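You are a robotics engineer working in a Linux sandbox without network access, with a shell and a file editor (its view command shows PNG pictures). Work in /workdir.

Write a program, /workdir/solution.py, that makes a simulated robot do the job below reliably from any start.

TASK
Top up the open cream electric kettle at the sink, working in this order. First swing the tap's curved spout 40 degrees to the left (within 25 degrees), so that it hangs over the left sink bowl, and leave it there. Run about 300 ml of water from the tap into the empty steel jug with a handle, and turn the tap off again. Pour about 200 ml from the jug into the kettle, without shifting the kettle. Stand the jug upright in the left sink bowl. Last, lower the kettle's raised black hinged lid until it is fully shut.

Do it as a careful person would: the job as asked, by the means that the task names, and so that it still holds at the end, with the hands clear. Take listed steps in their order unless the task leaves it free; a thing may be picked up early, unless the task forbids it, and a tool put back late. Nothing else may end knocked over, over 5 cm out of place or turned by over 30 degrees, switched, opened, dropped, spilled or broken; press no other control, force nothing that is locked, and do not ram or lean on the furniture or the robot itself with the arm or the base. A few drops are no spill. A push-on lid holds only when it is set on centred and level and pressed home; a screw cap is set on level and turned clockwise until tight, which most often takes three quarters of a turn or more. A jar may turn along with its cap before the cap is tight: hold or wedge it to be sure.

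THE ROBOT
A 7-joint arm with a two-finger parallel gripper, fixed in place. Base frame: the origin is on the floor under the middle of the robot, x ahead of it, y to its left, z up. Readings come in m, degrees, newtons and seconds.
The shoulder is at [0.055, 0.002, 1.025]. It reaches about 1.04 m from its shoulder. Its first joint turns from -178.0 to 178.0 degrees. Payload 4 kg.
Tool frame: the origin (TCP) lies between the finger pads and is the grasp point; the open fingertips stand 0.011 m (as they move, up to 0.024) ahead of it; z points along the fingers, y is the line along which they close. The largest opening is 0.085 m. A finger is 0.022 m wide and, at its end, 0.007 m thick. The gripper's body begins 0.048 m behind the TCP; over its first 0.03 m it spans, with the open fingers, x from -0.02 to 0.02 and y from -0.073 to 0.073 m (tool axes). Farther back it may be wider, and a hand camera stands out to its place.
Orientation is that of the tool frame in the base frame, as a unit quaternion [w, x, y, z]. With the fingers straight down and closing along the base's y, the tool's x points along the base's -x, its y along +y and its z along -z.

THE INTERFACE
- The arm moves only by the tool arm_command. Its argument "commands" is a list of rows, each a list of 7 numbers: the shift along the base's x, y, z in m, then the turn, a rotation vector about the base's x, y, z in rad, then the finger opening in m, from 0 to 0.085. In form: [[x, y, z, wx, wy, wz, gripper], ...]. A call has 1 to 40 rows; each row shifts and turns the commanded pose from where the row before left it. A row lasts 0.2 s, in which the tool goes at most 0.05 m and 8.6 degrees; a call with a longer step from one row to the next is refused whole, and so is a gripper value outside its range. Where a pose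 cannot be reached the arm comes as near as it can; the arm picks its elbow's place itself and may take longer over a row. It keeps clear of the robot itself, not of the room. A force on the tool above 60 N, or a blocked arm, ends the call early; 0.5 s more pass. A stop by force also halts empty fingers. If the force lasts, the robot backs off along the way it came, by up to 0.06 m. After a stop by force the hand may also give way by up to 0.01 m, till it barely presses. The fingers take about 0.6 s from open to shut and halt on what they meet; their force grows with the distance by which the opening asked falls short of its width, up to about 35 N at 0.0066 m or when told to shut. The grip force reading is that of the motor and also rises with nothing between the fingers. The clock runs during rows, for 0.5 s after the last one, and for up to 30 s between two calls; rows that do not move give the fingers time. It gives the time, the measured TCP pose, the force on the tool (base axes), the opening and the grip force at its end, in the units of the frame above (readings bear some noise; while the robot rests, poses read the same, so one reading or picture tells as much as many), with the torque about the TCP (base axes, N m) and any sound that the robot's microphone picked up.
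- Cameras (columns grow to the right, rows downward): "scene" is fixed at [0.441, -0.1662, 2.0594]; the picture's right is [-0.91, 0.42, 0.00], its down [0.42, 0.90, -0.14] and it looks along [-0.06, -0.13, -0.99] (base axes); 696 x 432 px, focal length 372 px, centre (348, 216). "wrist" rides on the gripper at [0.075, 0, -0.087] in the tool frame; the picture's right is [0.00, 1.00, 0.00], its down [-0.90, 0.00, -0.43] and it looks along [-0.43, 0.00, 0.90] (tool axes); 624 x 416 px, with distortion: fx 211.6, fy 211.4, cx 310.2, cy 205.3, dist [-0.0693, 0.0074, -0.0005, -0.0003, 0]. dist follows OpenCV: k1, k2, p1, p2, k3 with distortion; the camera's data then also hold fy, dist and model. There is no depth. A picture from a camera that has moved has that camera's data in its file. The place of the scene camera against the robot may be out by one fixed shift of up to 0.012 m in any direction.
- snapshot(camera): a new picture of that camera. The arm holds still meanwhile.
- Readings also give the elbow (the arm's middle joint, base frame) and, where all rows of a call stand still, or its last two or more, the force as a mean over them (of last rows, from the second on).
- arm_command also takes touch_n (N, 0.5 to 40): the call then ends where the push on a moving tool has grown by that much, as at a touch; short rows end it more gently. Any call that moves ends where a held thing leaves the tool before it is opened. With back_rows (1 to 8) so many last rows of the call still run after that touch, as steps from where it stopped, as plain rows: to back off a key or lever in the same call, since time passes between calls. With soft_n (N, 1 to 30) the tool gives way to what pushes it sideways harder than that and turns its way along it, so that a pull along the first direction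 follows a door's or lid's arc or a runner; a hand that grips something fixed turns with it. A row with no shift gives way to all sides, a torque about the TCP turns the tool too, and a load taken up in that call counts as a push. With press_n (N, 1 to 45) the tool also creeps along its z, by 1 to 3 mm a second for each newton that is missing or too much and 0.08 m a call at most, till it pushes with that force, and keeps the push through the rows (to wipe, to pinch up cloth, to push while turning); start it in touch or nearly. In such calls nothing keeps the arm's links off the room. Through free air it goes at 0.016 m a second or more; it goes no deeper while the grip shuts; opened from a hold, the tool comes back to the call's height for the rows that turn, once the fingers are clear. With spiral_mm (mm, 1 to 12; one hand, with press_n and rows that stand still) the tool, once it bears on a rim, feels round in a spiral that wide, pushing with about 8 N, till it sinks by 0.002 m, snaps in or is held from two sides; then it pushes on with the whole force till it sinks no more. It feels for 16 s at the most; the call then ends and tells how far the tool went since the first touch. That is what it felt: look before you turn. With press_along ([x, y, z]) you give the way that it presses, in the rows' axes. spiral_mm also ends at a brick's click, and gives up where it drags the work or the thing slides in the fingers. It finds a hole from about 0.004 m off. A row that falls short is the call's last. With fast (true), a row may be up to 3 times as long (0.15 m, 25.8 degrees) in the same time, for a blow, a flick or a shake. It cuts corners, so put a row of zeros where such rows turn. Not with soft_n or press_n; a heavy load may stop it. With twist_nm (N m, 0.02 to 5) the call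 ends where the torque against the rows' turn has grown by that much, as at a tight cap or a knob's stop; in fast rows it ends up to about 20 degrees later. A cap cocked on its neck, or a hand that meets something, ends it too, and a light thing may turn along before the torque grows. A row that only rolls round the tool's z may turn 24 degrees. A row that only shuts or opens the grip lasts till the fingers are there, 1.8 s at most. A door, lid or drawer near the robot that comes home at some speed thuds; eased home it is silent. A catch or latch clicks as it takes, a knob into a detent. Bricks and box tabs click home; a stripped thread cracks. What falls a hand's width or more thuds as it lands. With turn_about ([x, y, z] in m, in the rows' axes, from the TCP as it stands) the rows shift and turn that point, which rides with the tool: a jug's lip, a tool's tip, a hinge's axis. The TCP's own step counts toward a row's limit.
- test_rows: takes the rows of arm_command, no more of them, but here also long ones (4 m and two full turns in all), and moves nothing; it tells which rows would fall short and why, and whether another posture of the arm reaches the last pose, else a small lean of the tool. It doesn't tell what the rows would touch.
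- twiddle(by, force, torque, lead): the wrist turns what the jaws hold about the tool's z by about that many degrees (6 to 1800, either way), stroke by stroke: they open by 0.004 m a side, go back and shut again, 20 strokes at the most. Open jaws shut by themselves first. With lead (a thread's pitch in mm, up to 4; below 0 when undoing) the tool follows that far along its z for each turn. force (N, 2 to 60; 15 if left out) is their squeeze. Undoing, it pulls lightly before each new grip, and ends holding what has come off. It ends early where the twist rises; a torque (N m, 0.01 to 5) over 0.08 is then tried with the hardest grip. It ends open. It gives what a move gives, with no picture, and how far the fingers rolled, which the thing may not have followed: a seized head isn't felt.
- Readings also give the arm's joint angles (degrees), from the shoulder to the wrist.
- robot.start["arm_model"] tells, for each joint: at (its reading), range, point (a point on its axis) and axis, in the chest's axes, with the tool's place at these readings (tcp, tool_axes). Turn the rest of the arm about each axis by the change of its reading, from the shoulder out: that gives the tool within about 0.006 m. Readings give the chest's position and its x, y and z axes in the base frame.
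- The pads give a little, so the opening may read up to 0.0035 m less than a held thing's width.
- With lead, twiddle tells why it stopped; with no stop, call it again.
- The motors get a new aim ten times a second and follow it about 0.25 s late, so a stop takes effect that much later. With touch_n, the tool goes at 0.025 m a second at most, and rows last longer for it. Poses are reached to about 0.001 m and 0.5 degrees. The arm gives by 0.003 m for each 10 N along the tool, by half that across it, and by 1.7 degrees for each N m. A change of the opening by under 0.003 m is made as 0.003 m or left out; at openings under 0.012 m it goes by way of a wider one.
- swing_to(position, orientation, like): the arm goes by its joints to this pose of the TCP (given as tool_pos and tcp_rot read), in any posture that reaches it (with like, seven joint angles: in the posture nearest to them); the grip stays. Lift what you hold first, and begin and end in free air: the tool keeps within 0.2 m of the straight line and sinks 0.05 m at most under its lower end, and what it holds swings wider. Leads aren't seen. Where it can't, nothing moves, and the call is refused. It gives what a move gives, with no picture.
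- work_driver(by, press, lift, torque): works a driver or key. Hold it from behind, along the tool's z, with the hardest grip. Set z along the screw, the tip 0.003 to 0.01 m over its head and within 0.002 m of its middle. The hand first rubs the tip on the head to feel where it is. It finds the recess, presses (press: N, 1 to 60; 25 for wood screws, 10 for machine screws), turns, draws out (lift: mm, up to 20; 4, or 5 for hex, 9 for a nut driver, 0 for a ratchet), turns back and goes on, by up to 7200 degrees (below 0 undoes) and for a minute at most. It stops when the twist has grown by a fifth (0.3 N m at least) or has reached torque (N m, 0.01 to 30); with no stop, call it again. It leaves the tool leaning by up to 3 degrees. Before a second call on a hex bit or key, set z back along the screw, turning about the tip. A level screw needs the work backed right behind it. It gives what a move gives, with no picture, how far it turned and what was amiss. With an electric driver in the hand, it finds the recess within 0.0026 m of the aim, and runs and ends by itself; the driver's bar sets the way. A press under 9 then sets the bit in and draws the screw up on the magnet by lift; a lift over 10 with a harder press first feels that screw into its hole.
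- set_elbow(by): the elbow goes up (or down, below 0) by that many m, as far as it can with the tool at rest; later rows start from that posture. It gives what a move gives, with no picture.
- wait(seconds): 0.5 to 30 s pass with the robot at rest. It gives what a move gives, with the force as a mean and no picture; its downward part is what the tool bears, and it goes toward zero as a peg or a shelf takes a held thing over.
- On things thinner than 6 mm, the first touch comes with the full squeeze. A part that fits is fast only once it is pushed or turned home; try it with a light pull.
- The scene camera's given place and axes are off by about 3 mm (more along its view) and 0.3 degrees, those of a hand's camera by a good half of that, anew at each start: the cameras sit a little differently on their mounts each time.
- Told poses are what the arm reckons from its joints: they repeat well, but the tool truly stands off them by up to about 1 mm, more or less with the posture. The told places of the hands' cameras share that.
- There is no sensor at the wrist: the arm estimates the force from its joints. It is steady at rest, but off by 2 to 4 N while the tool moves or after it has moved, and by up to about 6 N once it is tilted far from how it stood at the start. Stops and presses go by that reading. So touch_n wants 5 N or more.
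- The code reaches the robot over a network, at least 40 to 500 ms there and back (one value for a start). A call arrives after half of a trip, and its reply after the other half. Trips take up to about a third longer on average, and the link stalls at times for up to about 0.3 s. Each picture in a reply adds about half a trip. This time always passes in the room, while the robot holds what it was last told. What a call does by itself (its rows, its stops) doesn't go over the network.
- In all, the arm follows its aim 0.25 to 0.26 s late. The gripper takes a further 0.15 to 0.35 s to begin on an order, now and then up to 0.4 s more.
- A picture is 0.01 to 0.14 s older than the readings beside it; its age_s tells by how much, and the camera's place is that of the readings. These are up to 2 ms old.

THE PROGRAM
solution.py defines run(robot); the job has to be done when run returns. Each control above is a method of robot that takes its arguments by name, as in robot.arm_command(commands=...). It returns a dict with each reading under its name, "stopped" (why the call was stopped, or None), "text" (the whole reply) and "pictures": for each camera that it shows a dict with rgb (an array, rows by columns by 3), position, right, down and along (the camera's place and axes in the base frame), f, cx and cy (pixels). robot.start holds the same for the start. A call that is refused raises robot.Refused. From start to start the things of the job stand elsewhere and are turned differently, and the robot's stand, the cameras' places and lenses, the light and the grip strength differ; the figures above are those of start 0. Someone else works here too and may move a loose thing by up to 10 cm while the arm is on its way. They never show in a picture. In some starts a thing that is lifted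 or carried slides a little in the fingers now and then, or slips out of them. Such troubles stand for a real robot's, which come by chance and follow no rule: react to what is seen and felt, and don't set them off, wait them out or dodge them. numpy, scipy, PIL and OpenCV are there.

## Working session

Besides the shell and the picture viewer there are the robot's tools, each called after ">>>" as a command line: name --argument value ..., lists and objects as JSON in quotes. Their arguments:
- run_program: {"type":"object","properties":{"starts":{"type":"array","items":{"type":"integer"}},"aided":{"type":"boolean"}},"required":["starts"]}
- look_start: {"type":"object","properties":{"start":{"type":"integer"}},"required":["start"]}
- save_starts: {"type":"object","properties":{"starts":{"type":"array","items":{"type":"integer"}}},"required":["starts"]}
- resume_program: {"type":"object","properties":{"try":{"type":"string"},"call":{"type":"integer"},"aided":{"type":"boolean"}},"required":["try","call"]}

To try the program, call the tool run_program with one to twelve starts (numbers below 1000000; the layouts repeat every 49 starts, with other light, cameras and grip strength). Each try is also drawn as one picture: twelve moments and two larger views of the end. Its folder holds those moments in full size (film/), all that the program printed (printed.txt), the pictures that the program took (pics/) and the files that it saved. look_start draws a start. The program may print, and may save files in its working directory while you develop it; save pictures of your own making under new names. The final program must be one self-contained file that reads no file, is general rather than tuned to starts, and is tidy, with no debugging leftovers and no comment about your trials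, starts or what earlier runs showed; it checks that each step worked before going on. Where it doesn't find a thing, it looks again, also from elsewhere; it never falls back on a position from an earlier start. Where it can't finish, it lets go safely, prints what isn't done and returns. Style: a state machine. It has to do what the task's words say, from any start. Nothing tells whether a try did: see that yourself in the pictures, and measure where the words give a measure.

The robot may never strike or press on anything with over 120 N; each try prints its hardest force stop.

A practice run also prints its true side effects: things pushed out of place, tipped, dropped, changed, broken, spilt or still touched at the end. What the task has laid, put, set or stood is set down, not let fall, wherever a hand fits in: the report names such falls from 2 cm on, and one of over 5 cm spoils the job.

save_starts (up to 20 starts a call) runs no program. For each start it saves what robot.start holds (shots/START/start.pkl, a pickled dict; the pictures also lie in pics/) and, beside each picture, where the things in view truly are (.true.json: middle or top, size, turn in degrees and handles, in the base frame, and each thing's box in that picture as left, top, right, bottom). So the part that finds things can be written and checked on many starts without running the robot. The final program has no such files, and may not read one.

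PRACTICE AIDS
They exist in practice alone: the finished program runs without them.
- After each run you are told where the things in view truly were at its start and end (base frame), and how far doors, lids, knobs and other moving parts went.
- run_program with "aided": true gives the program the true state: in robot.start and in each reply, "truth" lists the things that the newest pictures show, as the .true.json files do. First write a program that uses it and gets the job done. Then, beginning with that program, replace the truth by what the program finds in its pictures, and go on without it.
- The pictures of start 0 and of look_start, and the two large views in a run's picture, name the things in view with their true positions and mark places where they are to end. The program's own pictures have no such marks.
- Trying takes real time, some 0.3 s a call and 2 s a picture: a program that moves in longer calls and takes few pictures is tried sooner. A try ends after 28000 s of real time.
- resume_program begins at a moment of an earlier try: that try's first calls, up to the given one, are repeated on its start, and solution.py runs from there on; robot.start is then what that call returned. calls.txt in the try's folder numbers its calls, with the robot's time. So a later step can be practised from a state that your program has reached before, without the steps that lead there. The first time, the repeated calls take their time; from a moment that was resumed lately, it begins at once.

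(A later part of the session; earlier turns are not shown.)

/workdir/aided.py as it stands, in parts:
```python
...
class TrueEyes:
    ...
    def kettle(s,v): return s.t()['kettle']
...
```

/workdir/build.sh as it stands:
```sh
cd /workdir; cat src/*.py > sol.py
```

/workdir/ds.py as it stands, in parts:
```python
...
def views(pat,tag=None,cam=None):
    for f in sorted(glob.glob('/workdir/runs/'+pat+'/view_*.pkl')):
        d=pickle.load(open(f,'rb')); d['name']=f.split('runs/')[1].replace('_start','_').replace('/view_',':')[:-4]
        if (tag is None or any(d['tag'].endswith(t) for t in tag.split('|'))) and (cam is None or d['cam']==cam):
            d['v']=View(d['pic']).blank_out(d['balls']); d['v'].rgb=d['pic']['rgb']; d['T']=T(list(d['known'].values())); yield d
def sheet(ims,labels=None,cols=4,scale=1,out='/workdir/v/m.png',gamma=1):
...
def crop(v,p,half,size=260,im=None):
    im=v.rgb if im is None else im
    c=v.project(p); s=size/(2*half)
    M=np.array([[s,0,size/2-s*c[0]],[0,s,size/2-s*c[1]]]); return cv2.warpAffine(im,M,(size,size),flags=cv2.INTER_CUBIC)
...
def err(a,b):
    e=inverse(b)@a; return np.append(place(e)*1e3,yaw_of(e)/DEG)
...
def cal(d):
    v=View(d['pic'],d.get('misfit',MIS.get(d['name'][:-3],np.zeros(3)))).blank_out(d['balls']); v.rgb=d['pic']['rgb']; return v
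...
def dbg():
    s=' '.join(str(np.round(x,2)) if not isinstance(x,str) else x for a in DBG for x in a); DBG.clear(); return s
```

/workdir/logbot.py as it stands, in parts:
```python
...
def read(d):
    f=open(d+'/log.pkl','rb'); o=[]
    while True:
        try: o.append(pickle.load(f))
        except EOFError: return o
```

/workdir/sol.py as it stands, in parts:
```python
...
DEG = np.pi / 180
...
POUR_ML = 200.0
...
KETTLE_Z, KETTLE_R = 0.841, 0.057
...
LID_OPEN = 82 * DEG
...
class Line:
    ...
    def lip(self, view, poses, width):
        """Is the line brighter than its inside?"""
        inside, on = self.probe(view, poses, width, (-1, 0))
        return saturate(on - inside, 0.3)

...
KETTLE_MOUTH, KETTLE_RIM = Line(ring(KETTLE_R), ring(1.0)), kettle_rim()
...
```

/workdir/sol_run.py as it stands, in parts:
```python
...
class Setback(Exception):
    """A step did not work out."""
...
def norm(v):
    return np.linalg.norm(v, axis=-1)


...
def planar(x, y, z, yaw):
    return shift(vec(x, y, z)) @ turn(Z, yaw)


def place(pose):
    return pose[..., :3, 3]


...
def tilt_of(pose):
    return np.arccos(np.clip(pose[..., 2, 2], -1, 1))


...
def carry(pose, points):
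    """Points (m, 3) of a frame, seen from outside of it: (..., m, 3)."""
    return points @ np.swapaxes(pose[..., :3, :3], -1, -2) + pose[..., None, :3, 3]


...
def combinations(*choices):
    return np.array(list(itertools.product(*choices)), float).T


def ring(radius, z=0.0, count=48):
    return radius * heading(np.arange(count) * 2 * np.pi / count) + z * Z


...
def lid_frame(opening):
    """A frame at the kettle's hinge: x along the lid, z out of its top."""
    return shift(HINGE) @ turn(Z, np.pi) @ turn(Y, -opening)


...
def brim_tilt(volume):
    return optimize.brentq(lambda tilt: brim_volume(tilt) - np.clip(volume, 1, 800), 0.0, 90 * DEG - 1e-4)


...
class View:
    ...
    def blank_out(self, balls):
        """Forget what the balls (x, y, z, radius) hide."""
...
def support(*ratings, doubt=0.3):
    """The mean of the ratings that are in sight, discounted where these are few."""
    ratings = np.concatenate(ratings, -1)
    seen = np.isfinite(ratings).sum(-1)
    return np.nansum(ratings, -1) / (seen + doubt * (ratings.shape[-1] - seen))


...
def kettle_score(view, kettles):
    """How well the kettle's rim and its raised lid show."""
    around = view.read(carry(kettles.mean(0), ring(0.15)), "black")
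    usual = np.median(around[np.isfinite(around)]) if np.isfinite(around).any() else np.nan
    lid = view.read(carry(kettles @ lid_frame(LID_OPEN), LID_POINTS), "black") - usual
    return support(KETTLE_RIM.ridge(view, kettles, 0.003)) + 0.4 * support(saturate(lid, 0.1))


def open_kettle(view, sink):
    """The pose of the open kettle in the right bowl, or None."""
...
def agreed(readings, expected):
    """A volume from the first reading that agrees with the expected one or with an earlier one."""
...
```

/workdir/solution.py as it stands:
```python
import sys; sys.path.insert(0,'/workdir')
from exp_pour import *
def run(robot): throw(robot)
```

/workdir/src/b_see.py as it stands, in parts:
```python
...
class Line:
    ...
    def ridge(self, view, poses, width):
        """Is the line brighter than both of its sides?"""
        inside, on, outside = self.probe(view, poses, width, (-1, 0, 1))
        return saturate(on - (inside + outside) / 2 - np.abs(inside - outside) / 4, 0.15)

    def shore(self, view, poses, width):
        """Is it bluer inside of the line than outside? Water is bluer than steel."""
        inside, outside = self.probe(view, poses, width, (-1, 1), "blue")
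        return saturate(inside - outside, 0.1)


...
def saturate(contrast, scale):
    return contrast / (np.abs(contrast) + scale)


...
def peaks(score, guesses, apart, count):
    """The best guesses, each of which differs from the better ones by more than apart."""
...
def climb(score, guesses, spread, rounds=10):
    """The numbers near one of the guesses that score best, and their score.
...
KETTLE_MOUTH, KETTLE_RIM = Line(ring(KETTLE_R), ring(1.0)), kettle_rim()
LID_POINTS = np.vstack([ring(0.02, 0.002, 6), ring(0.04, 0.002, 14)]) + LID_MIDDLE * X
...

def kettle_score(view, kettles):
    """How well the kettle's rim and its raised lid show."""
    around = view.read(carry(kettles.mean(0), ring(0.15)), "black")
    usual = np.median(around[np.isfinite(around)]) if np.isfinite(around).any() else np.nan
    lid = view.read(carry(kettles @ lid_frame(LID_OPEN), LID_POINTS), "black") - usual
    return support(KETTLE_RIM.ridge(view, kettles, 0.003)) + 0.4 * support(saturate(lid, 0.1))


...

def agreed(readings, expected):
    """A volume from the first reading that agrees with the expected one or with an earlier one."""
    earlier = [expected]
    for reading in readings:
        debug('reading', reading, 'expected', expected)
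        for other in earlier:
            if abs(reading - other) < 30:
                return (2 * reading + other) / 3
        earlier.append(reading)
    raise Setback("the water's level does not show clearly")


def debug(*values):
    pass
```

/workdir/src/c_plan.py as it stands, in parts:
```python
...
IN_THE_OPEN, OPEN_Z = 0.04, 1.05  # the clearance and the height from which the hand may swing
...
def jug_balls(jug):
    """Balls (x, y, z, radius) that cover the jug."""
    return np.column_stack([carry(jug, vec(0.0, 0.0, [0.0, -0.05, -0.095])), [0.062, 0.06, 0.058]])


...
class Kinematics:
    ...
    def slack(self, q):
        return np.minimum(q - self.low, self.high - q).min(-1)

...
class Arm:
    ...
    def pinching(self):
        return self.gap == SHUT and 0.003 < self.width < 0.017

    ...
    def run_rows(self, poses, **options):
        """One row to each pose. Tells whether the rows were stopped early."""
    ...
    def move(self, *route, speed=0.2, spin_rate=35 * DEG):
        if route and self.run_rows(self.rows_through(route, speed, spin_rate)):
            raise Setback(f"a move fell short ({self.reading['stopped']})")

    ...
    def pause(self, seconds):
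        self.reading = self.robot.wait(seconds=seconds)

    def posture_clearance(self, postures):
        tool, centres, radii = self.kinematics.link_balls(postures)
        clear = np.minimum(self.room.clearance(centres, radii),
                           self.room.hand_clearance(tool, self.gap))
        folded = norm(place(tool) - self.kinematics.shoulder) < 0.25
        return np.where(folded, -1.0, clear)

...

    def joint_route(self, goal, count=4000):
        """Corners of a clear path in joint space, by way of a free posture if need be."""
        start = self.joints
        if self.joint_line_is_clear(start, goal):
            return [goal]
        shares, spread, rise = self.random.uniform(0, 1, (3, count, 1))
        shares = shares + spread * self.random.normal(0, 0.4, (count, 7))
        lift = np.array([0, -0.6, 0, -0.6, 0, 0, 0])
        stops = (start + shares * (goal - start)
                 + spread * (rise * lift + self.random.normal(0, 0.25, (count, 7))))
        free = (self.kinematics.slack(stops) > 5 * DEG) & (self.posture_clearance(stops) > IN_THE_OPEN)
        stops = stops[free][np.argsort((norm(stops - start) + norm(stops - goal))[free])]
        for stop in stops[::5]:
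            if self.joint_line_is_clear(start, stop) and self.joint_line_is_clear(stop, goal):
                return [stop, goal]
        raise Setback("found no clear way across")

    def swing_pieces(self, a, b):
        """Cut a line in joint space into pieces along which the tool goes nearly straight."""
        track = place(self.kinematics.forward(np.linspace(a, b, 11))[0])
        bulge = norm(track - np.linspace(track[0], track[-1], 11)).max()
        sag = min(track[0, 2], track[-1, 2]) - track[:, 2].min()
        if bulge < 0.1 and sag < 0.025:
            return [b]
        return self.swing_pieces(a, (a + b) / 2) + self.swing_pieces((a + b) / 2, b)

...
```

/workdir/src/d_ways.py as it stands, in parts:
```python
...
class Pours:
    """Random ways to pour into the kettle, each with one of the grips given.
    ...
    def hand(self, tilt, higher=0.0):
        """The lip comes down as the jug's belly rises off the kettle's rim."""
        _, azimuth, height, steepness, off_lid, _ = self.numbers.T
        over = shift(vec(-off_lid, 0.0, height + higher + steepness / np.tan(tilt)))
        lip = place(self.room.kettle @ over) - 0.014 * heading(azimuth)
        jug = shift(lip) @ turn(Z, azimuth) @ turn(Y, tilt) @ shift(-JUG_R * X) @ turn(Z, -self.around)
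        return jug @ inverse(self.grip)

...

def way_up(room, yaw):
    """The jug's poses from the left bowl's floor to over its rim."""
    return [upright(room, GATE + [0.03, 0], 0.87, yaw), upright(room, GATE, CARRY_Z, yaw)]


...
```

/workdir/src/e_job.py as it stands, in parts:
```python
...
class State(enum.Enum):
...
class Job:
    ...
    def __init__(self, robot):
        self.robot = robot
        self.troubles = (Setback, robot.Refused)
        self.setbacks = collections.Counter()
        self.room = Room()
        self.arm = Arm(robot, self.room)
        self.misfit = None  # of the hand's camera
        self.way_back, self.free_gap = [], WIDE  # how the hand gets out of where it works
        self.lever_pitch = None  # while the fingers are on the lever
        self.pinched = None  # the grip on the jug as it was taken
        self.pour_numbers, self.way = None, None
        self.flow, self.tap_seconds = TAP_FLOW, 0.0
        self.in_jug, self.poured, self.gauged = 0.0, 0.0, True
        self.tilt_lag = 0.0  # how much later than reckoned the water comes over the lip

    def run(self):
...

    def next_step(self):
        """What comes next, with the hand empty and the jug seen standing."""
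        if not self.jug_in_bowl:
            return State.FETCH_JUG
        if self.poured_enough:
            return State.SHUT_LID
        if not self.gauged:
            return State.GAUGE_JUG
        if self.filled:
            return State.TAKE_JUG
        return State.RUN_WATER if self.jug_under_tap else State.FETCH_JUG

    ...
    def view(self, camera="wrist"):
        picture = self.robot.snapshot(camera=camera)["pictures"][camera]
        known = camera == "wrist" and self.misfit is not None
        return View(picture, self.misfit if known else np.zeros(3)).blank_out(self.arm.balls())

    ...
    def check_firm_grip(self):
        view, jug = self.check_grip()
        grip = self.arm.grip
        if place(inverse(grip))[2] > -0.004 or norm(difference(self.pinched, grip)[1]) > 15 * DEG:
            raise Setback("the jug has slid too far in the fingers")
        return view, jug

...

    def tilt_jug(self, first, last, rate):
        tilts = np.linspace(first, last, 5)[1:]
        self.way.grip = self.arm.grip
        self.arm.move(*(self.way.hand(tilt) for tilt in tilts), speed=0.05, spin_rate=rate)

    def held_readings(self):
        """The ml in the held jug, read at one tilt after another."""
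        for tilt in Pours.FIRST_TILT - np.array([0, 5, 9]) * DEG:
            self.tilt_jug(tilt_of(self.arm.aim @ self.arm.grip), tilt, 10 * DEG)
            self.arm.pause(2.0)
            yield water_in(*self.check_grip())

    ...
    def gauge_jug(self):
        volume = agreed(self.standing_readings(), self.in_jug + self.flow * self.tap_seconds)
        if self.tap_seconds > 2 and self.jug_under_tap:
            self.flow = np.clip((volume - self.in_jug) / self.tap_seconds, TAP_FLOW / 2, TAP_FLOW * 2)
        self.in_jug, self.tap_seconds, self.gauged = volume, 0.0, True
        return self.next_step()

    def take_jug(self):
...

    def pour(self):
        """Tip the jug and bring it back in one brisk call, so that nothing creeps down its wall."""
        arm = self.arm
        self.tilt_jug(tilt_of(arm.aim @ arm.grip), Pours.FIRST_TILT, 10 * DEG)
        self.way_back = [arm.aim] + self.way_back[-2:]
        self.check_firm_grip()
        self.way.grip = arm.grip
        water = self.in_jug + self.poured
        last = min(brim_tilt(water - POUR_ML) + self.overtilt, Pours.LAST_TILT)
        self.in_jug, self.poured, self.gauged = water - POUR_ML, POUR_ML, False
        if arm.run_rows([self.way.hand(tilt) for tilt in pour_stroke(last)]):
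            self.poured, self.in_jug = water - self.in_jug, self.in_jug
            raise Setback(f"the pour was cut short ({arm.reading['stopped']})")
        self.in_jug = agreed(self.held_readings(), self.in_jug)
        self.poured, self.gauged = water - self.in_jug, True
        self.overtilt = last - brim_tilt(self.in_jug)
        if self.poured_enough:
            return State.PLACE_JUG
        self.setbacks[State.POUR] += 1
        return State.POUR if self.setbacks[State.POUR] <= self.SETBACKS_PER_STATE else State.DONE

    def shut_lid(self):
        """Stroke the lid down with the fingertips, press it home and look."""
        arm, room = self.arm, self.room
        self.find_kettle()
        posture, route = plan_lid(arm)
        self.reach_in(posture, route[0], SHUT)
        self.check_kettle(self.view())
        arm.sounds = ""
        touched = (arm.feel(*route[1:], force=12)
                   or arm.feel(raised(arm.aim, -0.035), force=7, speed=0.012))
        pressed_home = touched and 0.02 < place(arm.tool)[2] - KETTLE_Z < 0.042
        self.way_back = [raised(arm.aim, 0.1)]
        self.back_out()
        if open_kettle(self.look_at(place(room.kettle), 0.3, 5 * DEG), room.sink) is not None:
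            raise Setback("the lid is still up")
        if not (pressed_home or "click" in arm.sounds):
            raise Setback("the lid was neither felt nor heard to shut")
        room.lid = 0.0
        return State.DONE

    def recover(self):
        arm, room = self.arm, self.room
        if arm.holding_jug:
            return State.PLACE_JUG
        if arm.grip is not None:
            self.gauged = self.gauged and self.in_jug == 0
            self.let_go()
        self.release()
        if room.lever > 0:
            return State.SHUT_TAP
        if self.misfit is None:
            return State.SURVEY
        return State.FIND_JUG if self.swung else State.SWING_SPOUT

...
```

```bash
cd /workdir && export OMP_NUM_THREADS=1 OPENBLAS_NUM_THREADS=1 && python3 - <<'E'
p='src/e_job.py'; s=open(p).read()
a=s.index("    def pour(self):"); b=s.index("    def shut_lid(self):")
s=s[:a]+'''    def pour(self):
        """Tip the jug and bring it back in one brisk call, so that nothing creeps down its wall."""
        arm = self.arm
        self.tilt_jug(Pours.FIRST_TILT)
        self.way_back = [arm.aim] + self.way_back[-2:]
        self.check_firm_grip()
        self.way.grip = arm.grip
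        rest = self.in_jug + self.poured - POUR_ML
        last = min(brim_tilt(rest) + self.overtilt, Pours.LAST_TILT)
        self.in_jug, self.poured, self.gauged, self.pouring = rest, POUR_ML, False, True
        arm.run_rows([self.way.hand(tilt) for tilt in pour_stroke(last)])
        self.book(agreed(self.held_readings(), rest))
        self.overtilt = last - brim_tilt(self.in_jug)
        if self.poured_enough:
            return State.PLACE_JUG
        self.setbacks[State.POUR] += 1
        return State.POUR if self.setbacks[State.POUR] <= self.SETBACKS_PER_STATE else State.DONE

'''+s[b:]
s=s.replace('''    def tilt_jug(self, first, last, rate):
        tilts = np.linspace(first, last, 5)[1:]
        self.way.grip = self.arm.grip
        self.arm.move(*(self.way.hand(tilt) for tilt in tilts), speed=0.05, spin_rate=rate)
''','''    def tilt_jug(self, tilt):
        arm = self.arm
        tilts = np.linspace(tilt_of(arm.aim @ arm.grip), tilt, 5)[1:]
        self.way.grip = arm.grip
        arm.move(*map(self.way.hand, tilts), speed=0.06, spin_rate=10 * DEG)
''')
s=s.replace('''            self.tilt_jug(tilt_of(self.arm.aim @ self.arm.grip), tilt, 10 * DEG)
            self.arm.pause(2.0)
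''','''            self.tilt_jug(tilt)
            self.arm.pause(2.0)
''')
s=s.replace('''        self.in_jug, self.poured, self.gauged = 0.0, 0.0, True
        self.tilt_lag = 0.0  # how much later than reckoned the water comes over the lip
''','''        self.in_jug, self.poured = 0.0, 0.0
        self.gauged, self.pouring = True, False  # whether these are seen, or reckoned for a pour
        self.overtilt = 3.6 * DEG  # a brisk pour ends before all that could run out has done so
''')
s=s.replace('''        if self.poured_enough:
            return State.SHUT_LID
        if not self.gauged:
            return State.GAUGE_JUG
''','''        if not self.gauged:
            return State.GAUGE_JUG
        if self.poured_enough:
            return State.SHUT_LID
''')
s=s.replace('''        self.in_jug, self.tap_seconds, self.gauged = volume, 0.0, True
        return self.next_step()
''','''        self.book(volume)
        return self.next_step()
''')
s=s.replace('''    def next_step(self):''','''    def book(self, volume):
        """Note the ml seen in the jug. What is missing after a pour is in the kettle."""
        if self.pouring:
            self.poured += self.in_jug - volume
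        self.in_jug, self.tap_seconds, self.gauged, self.pouring = volume, 0.0, True, False

    def next_step(self):''')
s=s.replace('''            self.gauged = self.gauged and self.in_jug == 0
''','''            self.gauged = self.gauged and (self.in_jug == 0 or self.poured_enough)
''')
open(p,'w').write(s)
p='src/d_ways.py'; s=open(p).read()
s=s.replace('''def way_up(room, yaw):''','''def pour_stroke(last):
    """The jug's tilts, row by row, for a pour that goes as far as the last tilt."""
    span = last - Pours.FIRST_TILT
    forth = np.linspace(Pours.FIRST_TILT, last, int(span / (2 * DEG)) + 2)
    back = np.linspace(last, Pours.FIRST_TILT, int(span / (5 * DEG)) + 2)
    return [*forth[1:], *[last] * 4, *back[1:]]


def way_up(room, yaw):''')
open(p,'w').write(s)
p='src/c_plan.py'; s=open(p).read()
s=s.replace("0.003 < self.width < 0.017","0.002 < self.width < 0.017")
open(p,'w').write(s)
E
sh build.sh; cat > t6.py <<'E'
from ds import *
import sys,time
ims=[];lab=[]
for pat in sys.argv[1:]:
  for d in views(pat,cam='wrist'):
    if 'kettle' not in d['T'] or 'sink' not in d['T']: continue
    v=cal(d); K=d['T']['kettle']
    if d['grip'] is not None: v.blank_out(jug_balls(d['tool']@d['grip']))
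    seen=np.isfinite(v.read(carry(K,ring(0.06)),'bright')).mean()
    if seen<0.6 or norm((v.position-place(K))[:2])>0.2: continue
    t0=time.time(); k=open_kettle(v,d['T']['sink'])
    at=kettle_score(v,K[None])[0]; lip=support(KETTLE_RIM.lip(v,K[None],0.003))[0]
    print(d['name'],d['tag'][-30:],'seen %.2f off %.2f h %.2f'%(seen,norm((v.position-place(K))[:2]),v.position[2]-KETTLE_Z),dbg(),'true %.2f+%.2f'%(at,lip),None if k is None else err(k,K).round(0),'%.1fs'%(time.time()-t0),flush=True)
E
python3 t6.py '015*' '012*'
```

```text
015_200:03 survey.look_at seen 1.00 off 0.06 h 0.38 kettle 1.05 true 0.44+0.62 [-1.  0.  0. -1.] 0.4s
015_200:13 take_jug.find_kettle.look_at seen 1.00 off 0.03 h 0.29 kettle 1.04 true 0.48+0.56 [-1.  0.  0. -1.] 0.4s
015_200:17 jug.check_firm_grip.check_grip seen 1.00 off 0.11 h 0.33 kettle 1.23 true 0.62+0.60 [ 0. -0.  0. -1.] 0.4s
015_200:18 jug.check_firm_grip.check_grip seen 0.62 off 0.06 h 0.23 kettle 0.83 true 0.29+0.45 None 0.4s
015_200:19 our.check_firm_grip.check_grip seen 0.65 off 0.06 h 0.20 kettle 1.14 true 0.13+0.42 [-3.  1.  0.  1.] 0.4s
015_200:23 greed.held_readings.check_grip seen 0.65 off 0.06 h 0.20 kettle 1.1 true 0.10+0.38 [-3.  2.  0.  1.] 0.4s
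015_200:26 shut_lid.find_kettle.look_at seen 1.00 off 0.03 h 0.29 kettle 1.04 true 0.46+0.55 [-1.  0.  0. -2.] 0.4s
015_200:28 shut_lid.look_at seen 1.00 off 0.03 h 0.29 kettle 0.18 true -0.36+0.22 None 0.4s
015_201:03 survey.look_at seen 1.00 off 0.03 h 0.38 kettle 0.49 true 0.36+0.45 None 0.4s
015_201:13 take_jug.find_kettle.look_at seen 1.00 off 0.03 h 0.30 kettle 0.86 true 0.38+0.37 [-2.  1.  0. -0.] 0.4s
015_201:14 take_jug.find_kettle.look_at seen 1.00 off 0.04 h 0.30 kettle 1.24 true 0.38+0.48 [-4.  1.  0. -2.] 0.4s
015_201:18 jug.check_firm_grip.check_grip seen 1.00 off 0.08 h 0.33 kettle 1.16 true 0.52+0.60 [-1. -0.  0. -2.] 0.4s
015_201:27 shut_lid.find_kettle.look_at seen 1.00 off 0.03 h 0.30 kettle 0.95 true 0.47+0.40 [-2.  1.  0.  1.] 0.4s
015_201:29 shut_lid.look_at seen 1.00 off 0.03 h 0.30 kettle 0.33 true -0.27+0.09 None 0.4s
012_1:02 survey.look_at seen 1.00 off 0.13 h 0.38 kettle 1.32 true 0.67+0.56 [-2. -1.  0. -0.] 0.4s
012_1:10 take_jug.find_kettle.look_at seen 1.00 off 0.05 h 0.30 kettle 1.49 true 0.78+0.64 [-1. -1.  0.  0.] 0.5s
012_1:24 shut_lid.find_kettle.look_at seen 1.00 off 0.05 h 0.30 kettle 1.48 true 0.80+0.66 [-1. -0.  0.  0.] 0.4s
012_1:25 shut_lid seen 1.00 off 0.08 h 0.23 kettle 1.5 true 0.87+0.59 [-1. -1.  0.  1.] 0.4s
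012_1:26 shut_lid seen 1.00 off 0.05 h 0.18 kettle 1.69 true 0.98+0.70 [-1. -1.  0. -1.] 0.4s
012_1:27 shut_lid seen 1.00 off 0.03 h 0.19 kettle 1.64 true 0.91+0.71 [-1. -0.  0.  0.] 0.4s
012_1:28 shut_lid seen 1.00 off 0.02 h 0.18 kettle 0.37 true 0.11+0.17 None 0.4s
012_1:29 shut_lid seen 0.88 off 0.04 h 0.17 kettle 0.46 true 0.09+0.19 None 0.4s
012_1:30 shut_lid seen 0.75 off 0.06 h 0.14 kettle 0.88 true 0.01+0.19 [-2. -6.  0. -4.] 0.5s
012_1:31 shut_lid.look_at seen 1.00 off 0.13 h 0.18 kettle 0.48 true 0.08+0.00 None 0.4s
012_12:02 survey.look_at seen 1.00 off 0.07 h 0.38 kettle 1.44 true 0.76+0.64 [ 0.  0.  0. -0.] 0.4s
012_12:10 take_jug.find_kettle.look_at seen 1.00 off 0.05 h 0.29 kettle 1.21 true 0.62+0.59 [-0. -0.  0. -1.] 0.4s
012_12:15 pour.carry_jug.check_grip seen 1.00 off 0.06 h 0.30 kettle 1.12 true 0.49+0.50 [ 1. -3.  0. -2.] 0.4s
012_12:16 pour.check_grip seen 0.73 off 0.06 h 0.24 kettle 0.65 true 0.43+0.30 None 0.4s
012_12:21 pour.check_grip seen 0.73 off 0.06 h 0.24 kettle 1.26 true 0.45+0.34 [ 1. -2.  0. -3.] 0.4s
012_12:24 shut_lid.find_kettle.look_at seen 1.00 off 0.05 h 0.29 kettle 1.1 true 0.53+0.54 [-0. -0.  0. -2.] 0.4s
012_12:27 shut_lid seen 0.60 off 0.14 h 0.18 kettle 0.82 true -0.27+-0.05 None 0.4s
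012_12:28 shut_lid seen 0.69 off 0.11 h 0.18 kettle 0.26 true -0.25+-0.04 None 0.4s
012_12:29 shut_lid seen 0.71 off 0.09 h 0.16 kettle 0.3 true -0.33+-0.01 None 0.4s
012_12:30 shut_lid seen 0.71 off 0.08 h 0.13 kettle 0.6 true -0.37+-0.08 None 0.4s
012_12:31 shut_lid.look_at seen 1.00 off 0.10 h 0.20 kettle 0.67 true -0.17+0.19 None 0.4s
012_46:02 survey.look_at seen 1.00 off 0.12 h 0.38 kettle 1.25 true 0.24+0.62 [-1.  1.  0. -2.] 0.4s
012_46:10 take_jug.find_kettle.look_at seen 1.00 off 0.05 h 0.30 kettle 1.21 true 0.07+0.53 [-1.  2.  0. -1.] 0.4s
012_46:24 shut_lid.find_kettle.look_at seen 1.00 off 0.05 h 0.30 kettle 1.13 true 0.06+0.51 [-1.  2.  0. -1.] 0.4s
012_46:28 shut_lid seen 0.62 off 0.12 h 0.18 kettle 0.78 true 0.03+0.12 None 0.4s
012_46:29 shut_lid seen 0.73 off 0.10 h 0.16 kettle 0.35 true -0.11+0.18 None 0.4s
012_46:30 shut_lid seen 0.79 off 0.09 h 0.13 kettle 0.53 true -0.18+0.24 None 0.4s
012_46:31 shut_lid.look_at seen 1.00 off 0.13 h 0.18 kettle 0.42 true -0.04+0.31 None 0.4s
```

```bash
cd /workdir && export OMP_NUM_THREADS=1 OPENBLAS_NUM_THREADS=1 && cat > t7.py <<'E'
from ds import *
import sys
ims=[];lab=[]
for a in sys.argv[1:]:
    pat,ns=a.split(':')
    for d in views(pat):
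        if int(d['name'][-2:]) not in eval('['+ns+']'): continue
        v=cal(d); K=d['T']['kettle']; ims.append(crop(v,place(K),90,360)); lab.append(d['name'])
sheet(ims,lab,cols=4)
E
python3 t7.py '015_start201:3,13,14,27,29' '015_start200:3,13,28' '012_start46:10,31' '012_start1:10,31'
```

```text
(no output)
```

View /workdir/v/m.png

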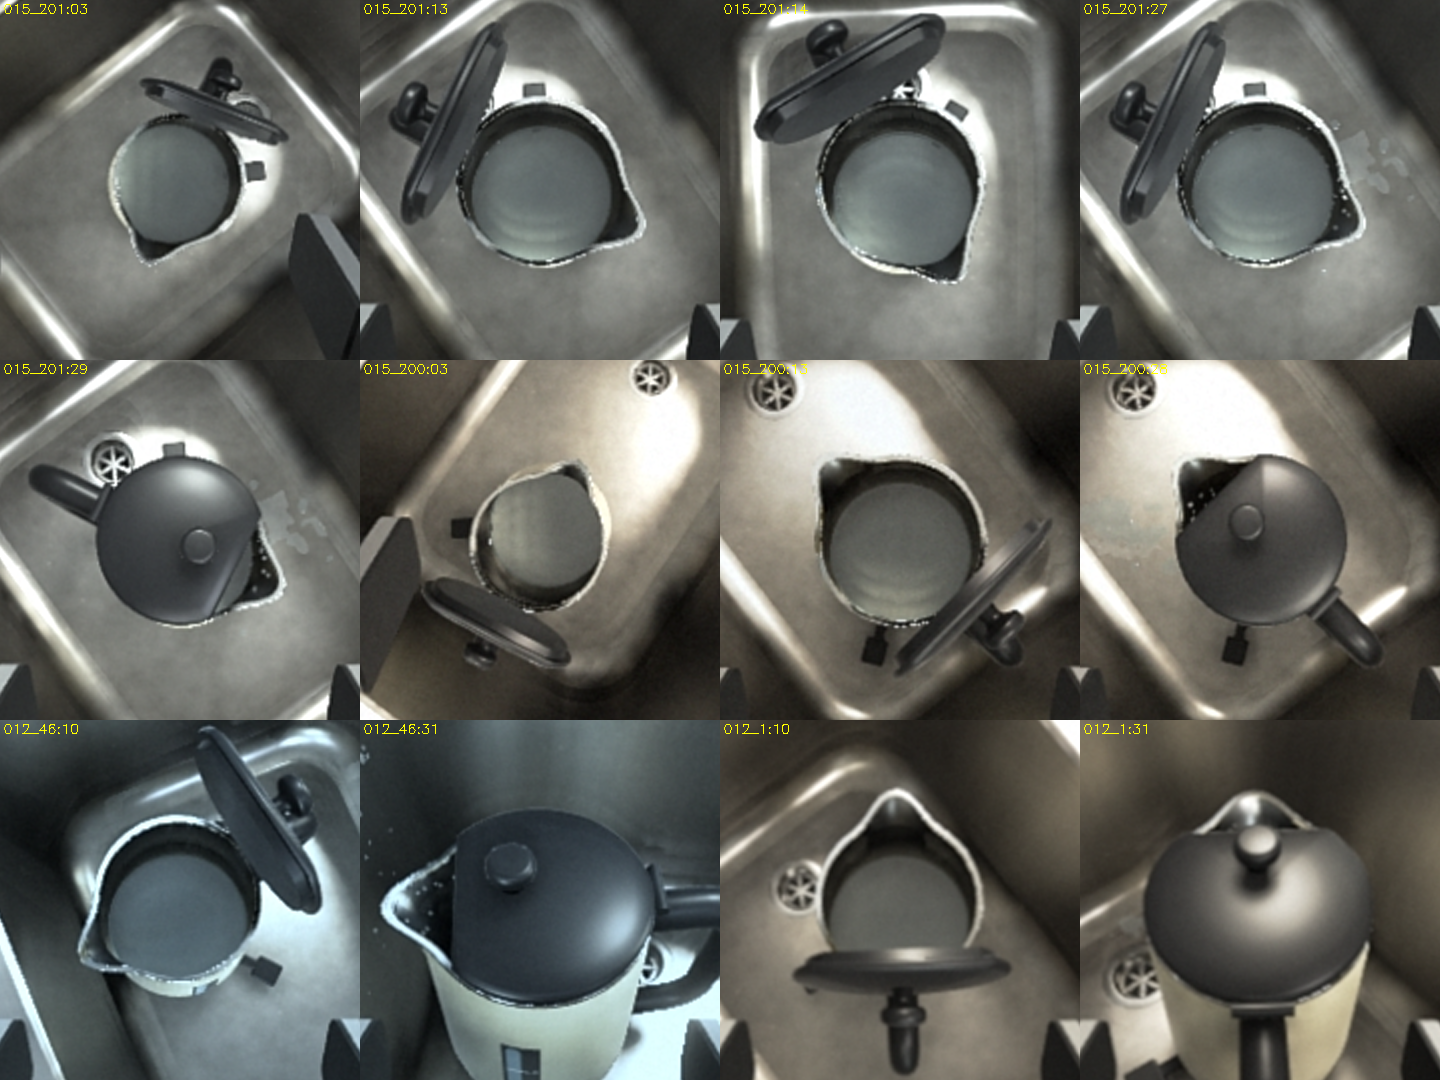

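```bash
cd /workdir && export OMP_NUM_THREADS=1 OPENBLAS_NUM_THREADS=1 && python3 - <<'E'
p='src/b_see.py'; s=open(p).read()
a=s.index("def kettle_score("); b=s.index("def agreed(")
s=s[:a]+'''def kettle_score(view, kettles, width):
    """How well the kettle's rim and its raised lid show."""
    around = view.read(carry(kettles.mean(0), ring(0.15)), "black")
    usual = np.median(around[np.isfinite(around)]) if np.isfinite(around).any() else np.nan
    lid = view.read(carry(kettles @ lid_frame(LID_OPEN), LID_POINTS), "black") - usual
    return (support(KETTLE_RIM.ridge(view, kettles, width)) + support(KETTLE_RIM.lip(view, kettles, width))
            + 0.6 * support(saturate(lid, 0.1)))


def open_kettle(view, sink):
    """The pose of the open kettle in the right bowl, or None."""
    def pose(numbers):
        x, y, z, yaw = np.transpose(numbers)
        return sink @ planar(x, y, KETTLE_Z + z, yaw)

    def mouth(numbers):
        return (support(KETTLE_MOUTH.lip(view, pose(numbers), 0.004))
                + 0.3 * support(KETTLE_MOUTH.shore(view, pose(numbers), 0.012)))

    def whole(width):
        return lambda numbers: kettle_score(view, pose(numbers), width) - (numbers[:, 2] / 0.02) ** 2
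    spots = combinations(np.arange(-0.45, 0.0, 0.004), np.arange(-0.4, -0.05, 0.004), [0], [0]).T
    turns = combinations([-0.003, 0, 0.003], [-0.003, 0, 0.003], [0], np.arange(0, 360, 8) * DEG).T
    guesses = np.vstack([spot + turns for spot in peaks(mouth, spots, 0.008, 30)])
    guesses = peaks(whole(0.004), guesses, [0.008, 0.008, 1, 20 * DEG], 8)
    numbers, best = climb(whole(0.003), guesses, [0.002, 0.002, 0.002, 4 * DEG])
    debug('kettle', best, numbers[2] * 1e3)
    return pose(numbers * [1, 1, 0, 1]) if best > 0.85 else None


'''+s[b:]
open(p,'w').write(s)
E
sh build.sh; cat > t6.py <<'E'
from ds import *
import sys,time
ims=[];lab=[]
for pat in sys.argv[1:]:
  for d in views(pat,cam='wrist'):
    if 'kettle' not in d['T'] or 'sink' not in d['T']: continue
    v=cal(d); K=d['T']['kettle']
    if d['grip'] is not None: v.blank_out(jug_balls(d['tool']@d['grip']))
    seen=np.isfinite(v.read(carry(K,ring(0.06)),'bright')).mean()
    if seen<0.6 or norm((v.position-place(K))[:2])>0.2: continue
    t0=time.time(); k=open_kettle(v,d['T']['sink'])
    at=kettle_score(v,K[None],0.003)[0]
    print(d['name'],d['tag'][-30:],'seen %.2f off %.2f h %.2f'%(seen,norm((v.position-place(K))[:2]),v.position[2]-KETTLE_Z),dbg(),'true %.2f'%(at),None if k is None else err(k,K).round(0),'%.1fs'%(time.time()-t0),flush=True)
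E
python3 t6.py '015*' '012*' '013*'
```

```text
015_200:03 survey.look_at seen 1.00 off 0.06 h 0.38 kettle 1.33 4.6 true 1.17 [ 0. -0.  0. -2.] 1.3s
015_200:13 take_jug.find_kettle.look_at seen 1.00 off 0.03 h 0.29 kettle 1.15 1.94 true 1.13 [ 1. -0.  0. -1.] 1.4s
015_200:17 jug.check_firm_grip.check_grip seen 1.00 off 0.11 h 0.33 kettle 1.36 -0.56 true 1.34 [ 0. -0.  0. -1.] 1.3s
015_200:18 jug.check_firm_grip.check_grip seen 0.62 off 0.06 h 0.23 kettle 1.31 -0.01 true 0.88 [-3.  1.  0.  0.] 1.3s
015_200:19 our.check_firm_grip.check_grip seen 0.65 off 0.06 h 0.20 kettle 1.27 0.41 true 0.66 [-3.  0.  0. -0.] 1.1s
015_200:23 greed.held_readings.check_grip seen 0.65 off 0.06 h 0.20 kettle 1.27 -0.23 true 0.59 [-3.  1.  0.  0.] 1.3s
015_200:26 shut_lid.find_kettle.look_at seen 1.00 off 0.03 h 0.29 kettle 1.15 0.46 true 1.10 [-0. -0.  0. -2.] 1.3s
015_200:28 shut_lid.look_at seen 1.00 off 0.03 h 0.29 kettle 0.44 -0.32 true -0.17 None 1.3s
015_201:03 survey.look_at seen 1.00 off 0.03 h 0.38 kettle 1.29 3.33 true 0.92 [-1.  2.  0. -1.] 1.3s
015_201:13 take_jug.find_kettle.look_at seen 1.00 off 0.03 h 0.30 kettle 1.22 5.31 true 0.85 [-1.  3.  0.  0.] 1.3s
015_201:14 take_jug.find_kettle.look_at seen 1.00 off 0.04 h 0.30 kettle 1.4 1.78 true 0.97 [-4.  1.  0. -2.] 1.1s
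015_201:18 jug.check_firm_grip.check_grip seen 1.00 off 0.08 h 0.33 kettle 1.29 -2.2 true 1.22 [-2. -1.  0. -1.] 1.2s
015_201:27 shut_lid.find_kettle.look_at seen 1.00 off 0.03 h 0.30 kettle 1.23 4.2 true 0.98 [-1.  2.  0.  2.] 1.3s
015_201:29 shut_lid.look_at seen 1.00 off 0.03 h 0.30 kettle 0.46 -0.9 true -0.17 None 1.4s
012_1:02 survey.look_at seen 1.00 off 0.13 h 0.38 kettle 1.48 0.5 true 1.36 [-1. -1.  0.  0.] 1.4s
012_1:10 take_jug.find_kettle.look_at seen 1.00 off 0.05 h 0.30 kettle 1.64 0.48 true 1.54 [-0. -1.  0. -0.] 1.3s
012_1:24 shut_lid.find_kettle.look_at seen 1.00 off 0.05 h 0.30 kettle 1.62 0.33 true 1.58 [-0. -0.  0.  0.] 1.3s
012_1:25 shut_lid seen 1.00 off 0.08 h 0.23 kettle 1.66 -1.04 true 1.60 [-1. -1.  0.  0.] 1.3s
012_1:26 shut_lid seen 1.00 off 0.05 h 0.18 kettle 1.87 -0.1 true 1.82 [ 0. -1.  0.  0.] 1.2s
012_1:27 shut_lid seen 1.00 off 0.03 h 0.19 kettle 1.77 -0.9 true 1.74 [-0. -0.  0.  0.] 1.2s
012_1:28 shut_lid seen 1.00 off 0.02 h 0.18 kettle 0.46 -0.79 true 0.32 None 1.1s
012_1:29 shut_lid seen 0.88 off 0.04 h 0.17 kettle 0.96 2.09 true 0.34 [-1. -5.  0. -4.] 1.1s
012_1:30 shut_lid seen 0.75 off 0.06 h 0.14 kettle 1.0 4.3 true 0.24 [-1. -4.  0. -2.] 1.1s
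012_1:31 shut_lid.look_at seen 1.00 off 0.13 h 0.18 kettle 0.28 1.38 true 0.16 None 1.1s
012_12:02 survey.look_at seen 1.00 off 0.07 h 0.38 kettle 1.58 0.68 true 1.53 [1. 1. 0. 0.] 1.3s
012_12:10 take_jug.find_kettle.look_at seen 1.00 off 0.05 h 0.29 kettle 1.35 0.74 true 1.33 [ 0. -0.  0. -1.] 1.3s
012_12:15 pour.carry_jug.check_grip seen 1.00 off 0.06 h 0.30 kettle 1.34 -3.44 true 1.12 [-0. -2.  0. -1.] 1.2s
012_12:16 pour.check_grip seen 0.73 off 0.06 h 0.24 kettle 1.41 -0.54 true 0.84 [ 1. -2.  0. -2.] 1.1s
012_12:21 pour.check_grip seen 0.73 off 0.06 h 0.24 kettle 1.37 0.49 true 0.89 [ 2. -2.  0. -2.] 1.3s
012_12:24 shut_lid.find_kettle.look_at seen 1.00 off 0.05 h 0.29 kettle 1.23 0.68 true 1.19 [ 0. -0.  0. -1.] 1.2s
012_12:27 shut_lid seen 0.60 off 0.14 h 0.18 kettle 0.49 0.25 true -0.26 None 1.3s
012_12:28 shut_lid seen 0.69 off 0.11 h 0.18 kettle 0.67 1.65 true -0.24 None 1.2s
012_12:29 shut_lid seen 0.71 off 0.09 h 0.16 kettle 0.62 3.27 true -0.31 None 1.1s
012_12:30 shut_lid seen 0.71 off 0.08 h 0.13 kettle 0.67 2.33 true -0.46 None 1.2s
012_12:31 shut_lid.look_at seen 1.00 off 0.10 h 0.20 kettle 0.71 3.26 true -0.01 None 1.2s
012_46:02 survey.look_at seen 1.00 off 0.12 h 0.38 kettle 1.45 4.13 true 0.99 [ 0. -1.  0. -2.] 1.2s
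012_46:10 take_jug.find_kettle.look_at seen 1.00 off 0.05 h 0.30 kettle 1.36 3.79 true 0.73 [-1.  0.  0. -2.] 1.4s
012_46:24 shut_lid.find_kettle.look_at seen 1.00 off 0.05 h 0.30 kettle 1.27 1.7 true 0.70 [-0.  1.  0. -1.] 1.3s
012_46:28 shut_lid seen 0.62 off 0.12 h 0.18 kettle 0.83 -0.19 true 0.23 None 1.2s
012_46:29 shut_lid seen 0.73 off 0.10 h 0.16 kettle 0.64 -2.74 true 0.10 None 1.2s
012_46:30 shut_lid seen 0.79 off 0.09 h 0.13 kettle 0.62 1.27 true 0.04 None 1.1s
012_46:31 shut_lid.look_at seen 1.00 off 0.13 h 0.18 kettle 0.7 0.11 true 0.27 None 1.2s
013_100:03 right.look_at seen 1.00 off 0.15 h 0.38 kettle 1.33 0.91 true 1.13 [ 0. -3.  0. -1.] 1.2s
013_100:04 kettle.look_at seen 1.00 off 0.00 h 0.27 kettle 1.55 1.51 true 1.47 [-0. -1.  0. -1.] 1.2s
013_101:03 right.look_at seen 1.00 off 0.07 h 0.38 kettle 1.38 3.46 true 1.26 [ 2. -2.  0. -2.] 1.2s
013_101:04 kettle.look_at seen 1.00 off 0.00 h 0.27 kettle 1.39 2.22 true 0.82 [ 2. -2.  0.  1.] 1.2s
013_102:03 right.look_at seen 1.00 off 0.06 h 0.38 kettle 1.28 0.94 true 1.06 [-3.  0.  0. -0.] 1.3s
013_102:04 kettle.look_at seen 1.00 off 0.00 h 0.27 kettle 1.24 0.73 true 0.99 [-3. -0.  0. -1.] 1.3s
013_103:03 right.look_at seen 1.00 off 0.04 h 0.38 kettle 1.35 2.23 true 0.87 [-3.  2.  0. -2.] 1.2s
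013_103:04 kettle.look_at seen 1.00 off 0.00 h 0.28 kettle 1.56 1.25 true 0.87 [-0.  2.  0. -1.] 1.1s
013_104:03 right.look_at seen 1.00 off 0.08 h 0.38 kettle 1.26 4.17 true 1.22 [ 0. -2.  0. -2.] 1.3s
013_104:04 kettle.look_at seen 1.00 off 0.00 h 0.27 kettle 1.58 1.78 true 1.14 [ 1.  1.  0. -1.] 1.2s
013_105:03 right.look_at seen 1.00 off 0.03 h 0.38 kettle 1.47 3.24 true 1.00 [-2. -2.  0. -2.] 1.2s
013_105:04 kettle.look_at seen 1.00 off 0.00 h 0.27 kettle 1.66 -0.18 true 1.39 [-2.  1.  0.  1.] 1.1s
013_106:03 right.look_at seen 1.00 off 0.09 h 0.38 kettle 1.21 2.07 true 1.16 [1. 1. 0. 1.] 1.3s
013_106:04 kettle.look_at seen 1.00 off 0.00 h 0.27 kettle 1.42 2.45 true 1.20 [ 1. -1.  0.  2.] 1.1s
013_107:03 right.look_at seen 1.00 off 0.02 h 0.38 kettle 1.25 1.79 true 1.17 [ 1. -0.  0.  1.] 1.3s
013_107:04 kettle.look_at seen 1.00 off 0.00 h 0.27 kettle 1.6 0.51 true 1.59 [-0. -0.  0.  0.] 1.2s
013_108:03 right.look_at seen 1.00 off 0.12 h 0.38 kettle 1.29 4.8 true 0.97 [ 0. -5.  0. -1.] 1.4s
013_108:04 kettle.look_at seen 1.00 off 0.00 h 0.27 kettle 1.62 0.89 true 1.37 [-0. -2.  0. -0.] 1.4s
013_109:03 right.look_at seen 0.71 off 0.10 h 0.38 kettle 1.22 -0.53 true 0.59 [-3.  1.  0.  1.] 1.3s
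013_109:04 kettle.look_at seen 1.00 off 0.00 h 0.27 kettle 1.63 1.3 true 1.34 [1. 1. 0. 0.] 1.2s
013_83:03 right.look_at seen 0.92 off 0.14 h 0.38 kettle 1.52 1.79 true 1.27 [-1. -1.  0. -1.] 1.3s
013_83:04 kettle.look_at seen 1.00 off 0.00 h 0.27 kettle 1.69 1.45 true 1.61 [ 0. -1.  0.  1.] 1.2s
013_85:03 right.look_at seen 0.75 off 0.14 h 0.38 kettle 1.2 -0.79 true 0.44 [ 2.  2.  0. -0.] 1.3s
013_85:04 kettle.look_at seen 1.00 off 0.00 h 0.27 kettle 1.67 1.24 true 1.47 [ 2.  1.  0. -1.] 1.2s
```

```bash
cd /workdir && export OMP_NUM_THREADS=1 OPENBLAS_NUM_THREADS=1 && python3 - <<'E'
p='src/b_see.py'; s=open(p).read()
s=s.replace("return pose(numbers * [1, 1, 0, 1]) if best > 0.85 else None","return pose(numbers * [1, 1, 0, 1]) if best > 0.92 else None")
open(p,'w').write(s)
p='src/c_plan.py'; s=open(p).read()
a=s.index("    def joint_route("); b=s.index("    def swing_pieces(")
s=s[:a]+'''    def free_postures(self, a, b, scatter, count=4000):
        """Postures in the open around the line from a to b, the nearest first."""
        shares, spread, rise = self.random.uniform(0, 1, (3, count, 1))
        shares = shares + spread * self.random.normal(0, 0.4, (count, 7))
        lift = np.array([0, -0.6, 0, -0.6, 0, 0, 0])
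        stops = (a + shares * (b - a)
                 + scatter * spread * (rise * lift + self.random.normal(0, 0.25, (count, 7))))
        free = (self.kinematics.slack(stops) > 5 * DEG) & (self.posture_clearance(stops) > IN_THE_OPEN)
        return stops[free][np.argsort((norm(stops - a) + norm(stops - b))[free])]

    def joint_route(self, goal):
        """Corners of a clear path in joint space, by way of one or two free postures if need be."""
        start, clear = self.joints, self.joint_line_is_clear
        if clear(start, goal):
            return [goal]
        firsts, lasts = [], []
        for scatter in (1.0, 2.0):
            for stop in self.free_postures(start, goal, scatter)[::8]:
                reached, leads_on = clear(start, stop), clear(stop, goal)
                if reached and leads_on:
                    return [stop, goal]
                firsts += [stop] * reached
                lasts += [stop] * leads_on
            for first, last in itertools.product(firsts[:15], lasts[:15]):
                if clear(first, last):
                    return [first, last, goal]
        raise Setback("found no clear way across")

'''+s[b:]
open(p,'w').write(s)
E
sh build.sh; (python3 mock.py "[42,(42,1),(42,2),(42,3),(42,4),(42,5)]" > v/a.txt &  python3 mock.py "[(k,k+100) for k in range(0,49,8)]" > v/b.txt; wait); cat v/a.txt v/b.txt
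```

```text
42 False t=105 cpu 24.7 least 0.031 swings 16 2 25 5.4s look 0.00 0.10 lean 30 drop 0.115-0.078 gam 126 vsLid 45 [-39.  37.  58. 105. -19.  11. 113.] end -0.25 lidlean 2
42 1 t=98 cpu 21.9 least 0.030 swings 16 2 25 6.1s look 0.00 0.08 lean 20 drop 0.073-0.037 gam 154 vsLid -46 [-109.   57.  -47.  124.   13.  -61.  -25.] end -0.25 lidlean 1
42 2 t=97 cpu 21.3 least 0.031 swings 15 2 25 6.5s look 0.00 0.14 lean 40 drop 0.088-0.052 gam -166 vsLid 37 [-146.   89.  -84.   86.   -1.   24.  160.] end -0.25 lidlean 3
42 3 t=96 cpu 20.0 least 0.031 swings 14 2 25 6.1s look 0.00 0.12 lean 30 drop 0.116-0.083 gam 176 vsLid 44 [ -27.   63.   81.  121.   15.  -38. -150.] end -0.25 lidlean 6
42 4 t=99 cpu 18.3 least 0.031 swings 16 2 25 3.4s look 0.00 0.07 lean 20 drop 0.115-0.096 gam -146 vsLid -41 [-72.  46.   8.  98.   0. -48.  47.] end -0.25 lidlean 7
42 5 t=99 cpu 20.0 least 0.029 swings 16 2 25 5.0s look 0.00 0.12 lean 30 drop 0.067-0.048 gam -92 vsLid 50 [-53.  61.  17.  42.  25.  93.  73.] end -0.25 lidlean 22
0 100 t=93 cpu 17.8 least 0.030 swings 14 2 25 4.8s look 0.00 0.14 lean 30 drop 0.080-0.042 gam -161 vsLid -42 [-105.   59.  -31.   64.  -48.   53.    8.] end -0.25 lidlean 22
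8 108 t=111 cpu 33.0 least 0.030 swings 20 3 25 6.5s look 0.00 0.10 lean 30 drop 0.077-0.047 gam -150 vsLid -28 [-92.  38. -25. 103.   7. -16. -95.] end -0.25 lidlean 2
16 116 t=16 cpu 2.3 least 0.030 swings 5 2 FAIL fetch: found no clear way to fetch the jug
24 124 t=98 cpu 17.3 least 0.030 swings 16 2 25 4.0s look 0.00 0.08 lean 20 drop 0.118-0.096 gam 153 vsLid 12 [-79.  45. -15. 101.   6. -46. -51.] end -0.25 lidlean 4
32 132 t=97 cpu 17.8 least 0.033 swings 16 3 15 5.8s look 0.00 0.10 lean 30 drop 0.086-0.046 gam 152 vsLid 27 [-108.   36.  -35.  112.  -23.  -28.  143.] end -0.25 lidlean 1
40 140 t=109 cpu 25.1 least 0.030 swings 18 2 25 5.1s look 0.00 0.12 lean 30 drop 0.087-0.043 gam 177 vsLid 29 [-100.   43.  -27.  111.  -19.  -50.  110.] end -0.25 lidlean 0
48 148 t=93 cpu 20.0 least 0.031 swings 14 2 25 5.5s look 0.00 0.11 lean 30 drop 0.084-0.051 gam 126 vsLid -39 [-56.  59.  11.  44.  40.  84.  32.] end -0.25 lidlean 3
```

```bash
cd /workdir && cp sol.py sol_run.py && printf "import sys; sys.path.insert(0,'/workdir')\nfrom devrun import run\n" > solution.py
```

```text
(no output)
```

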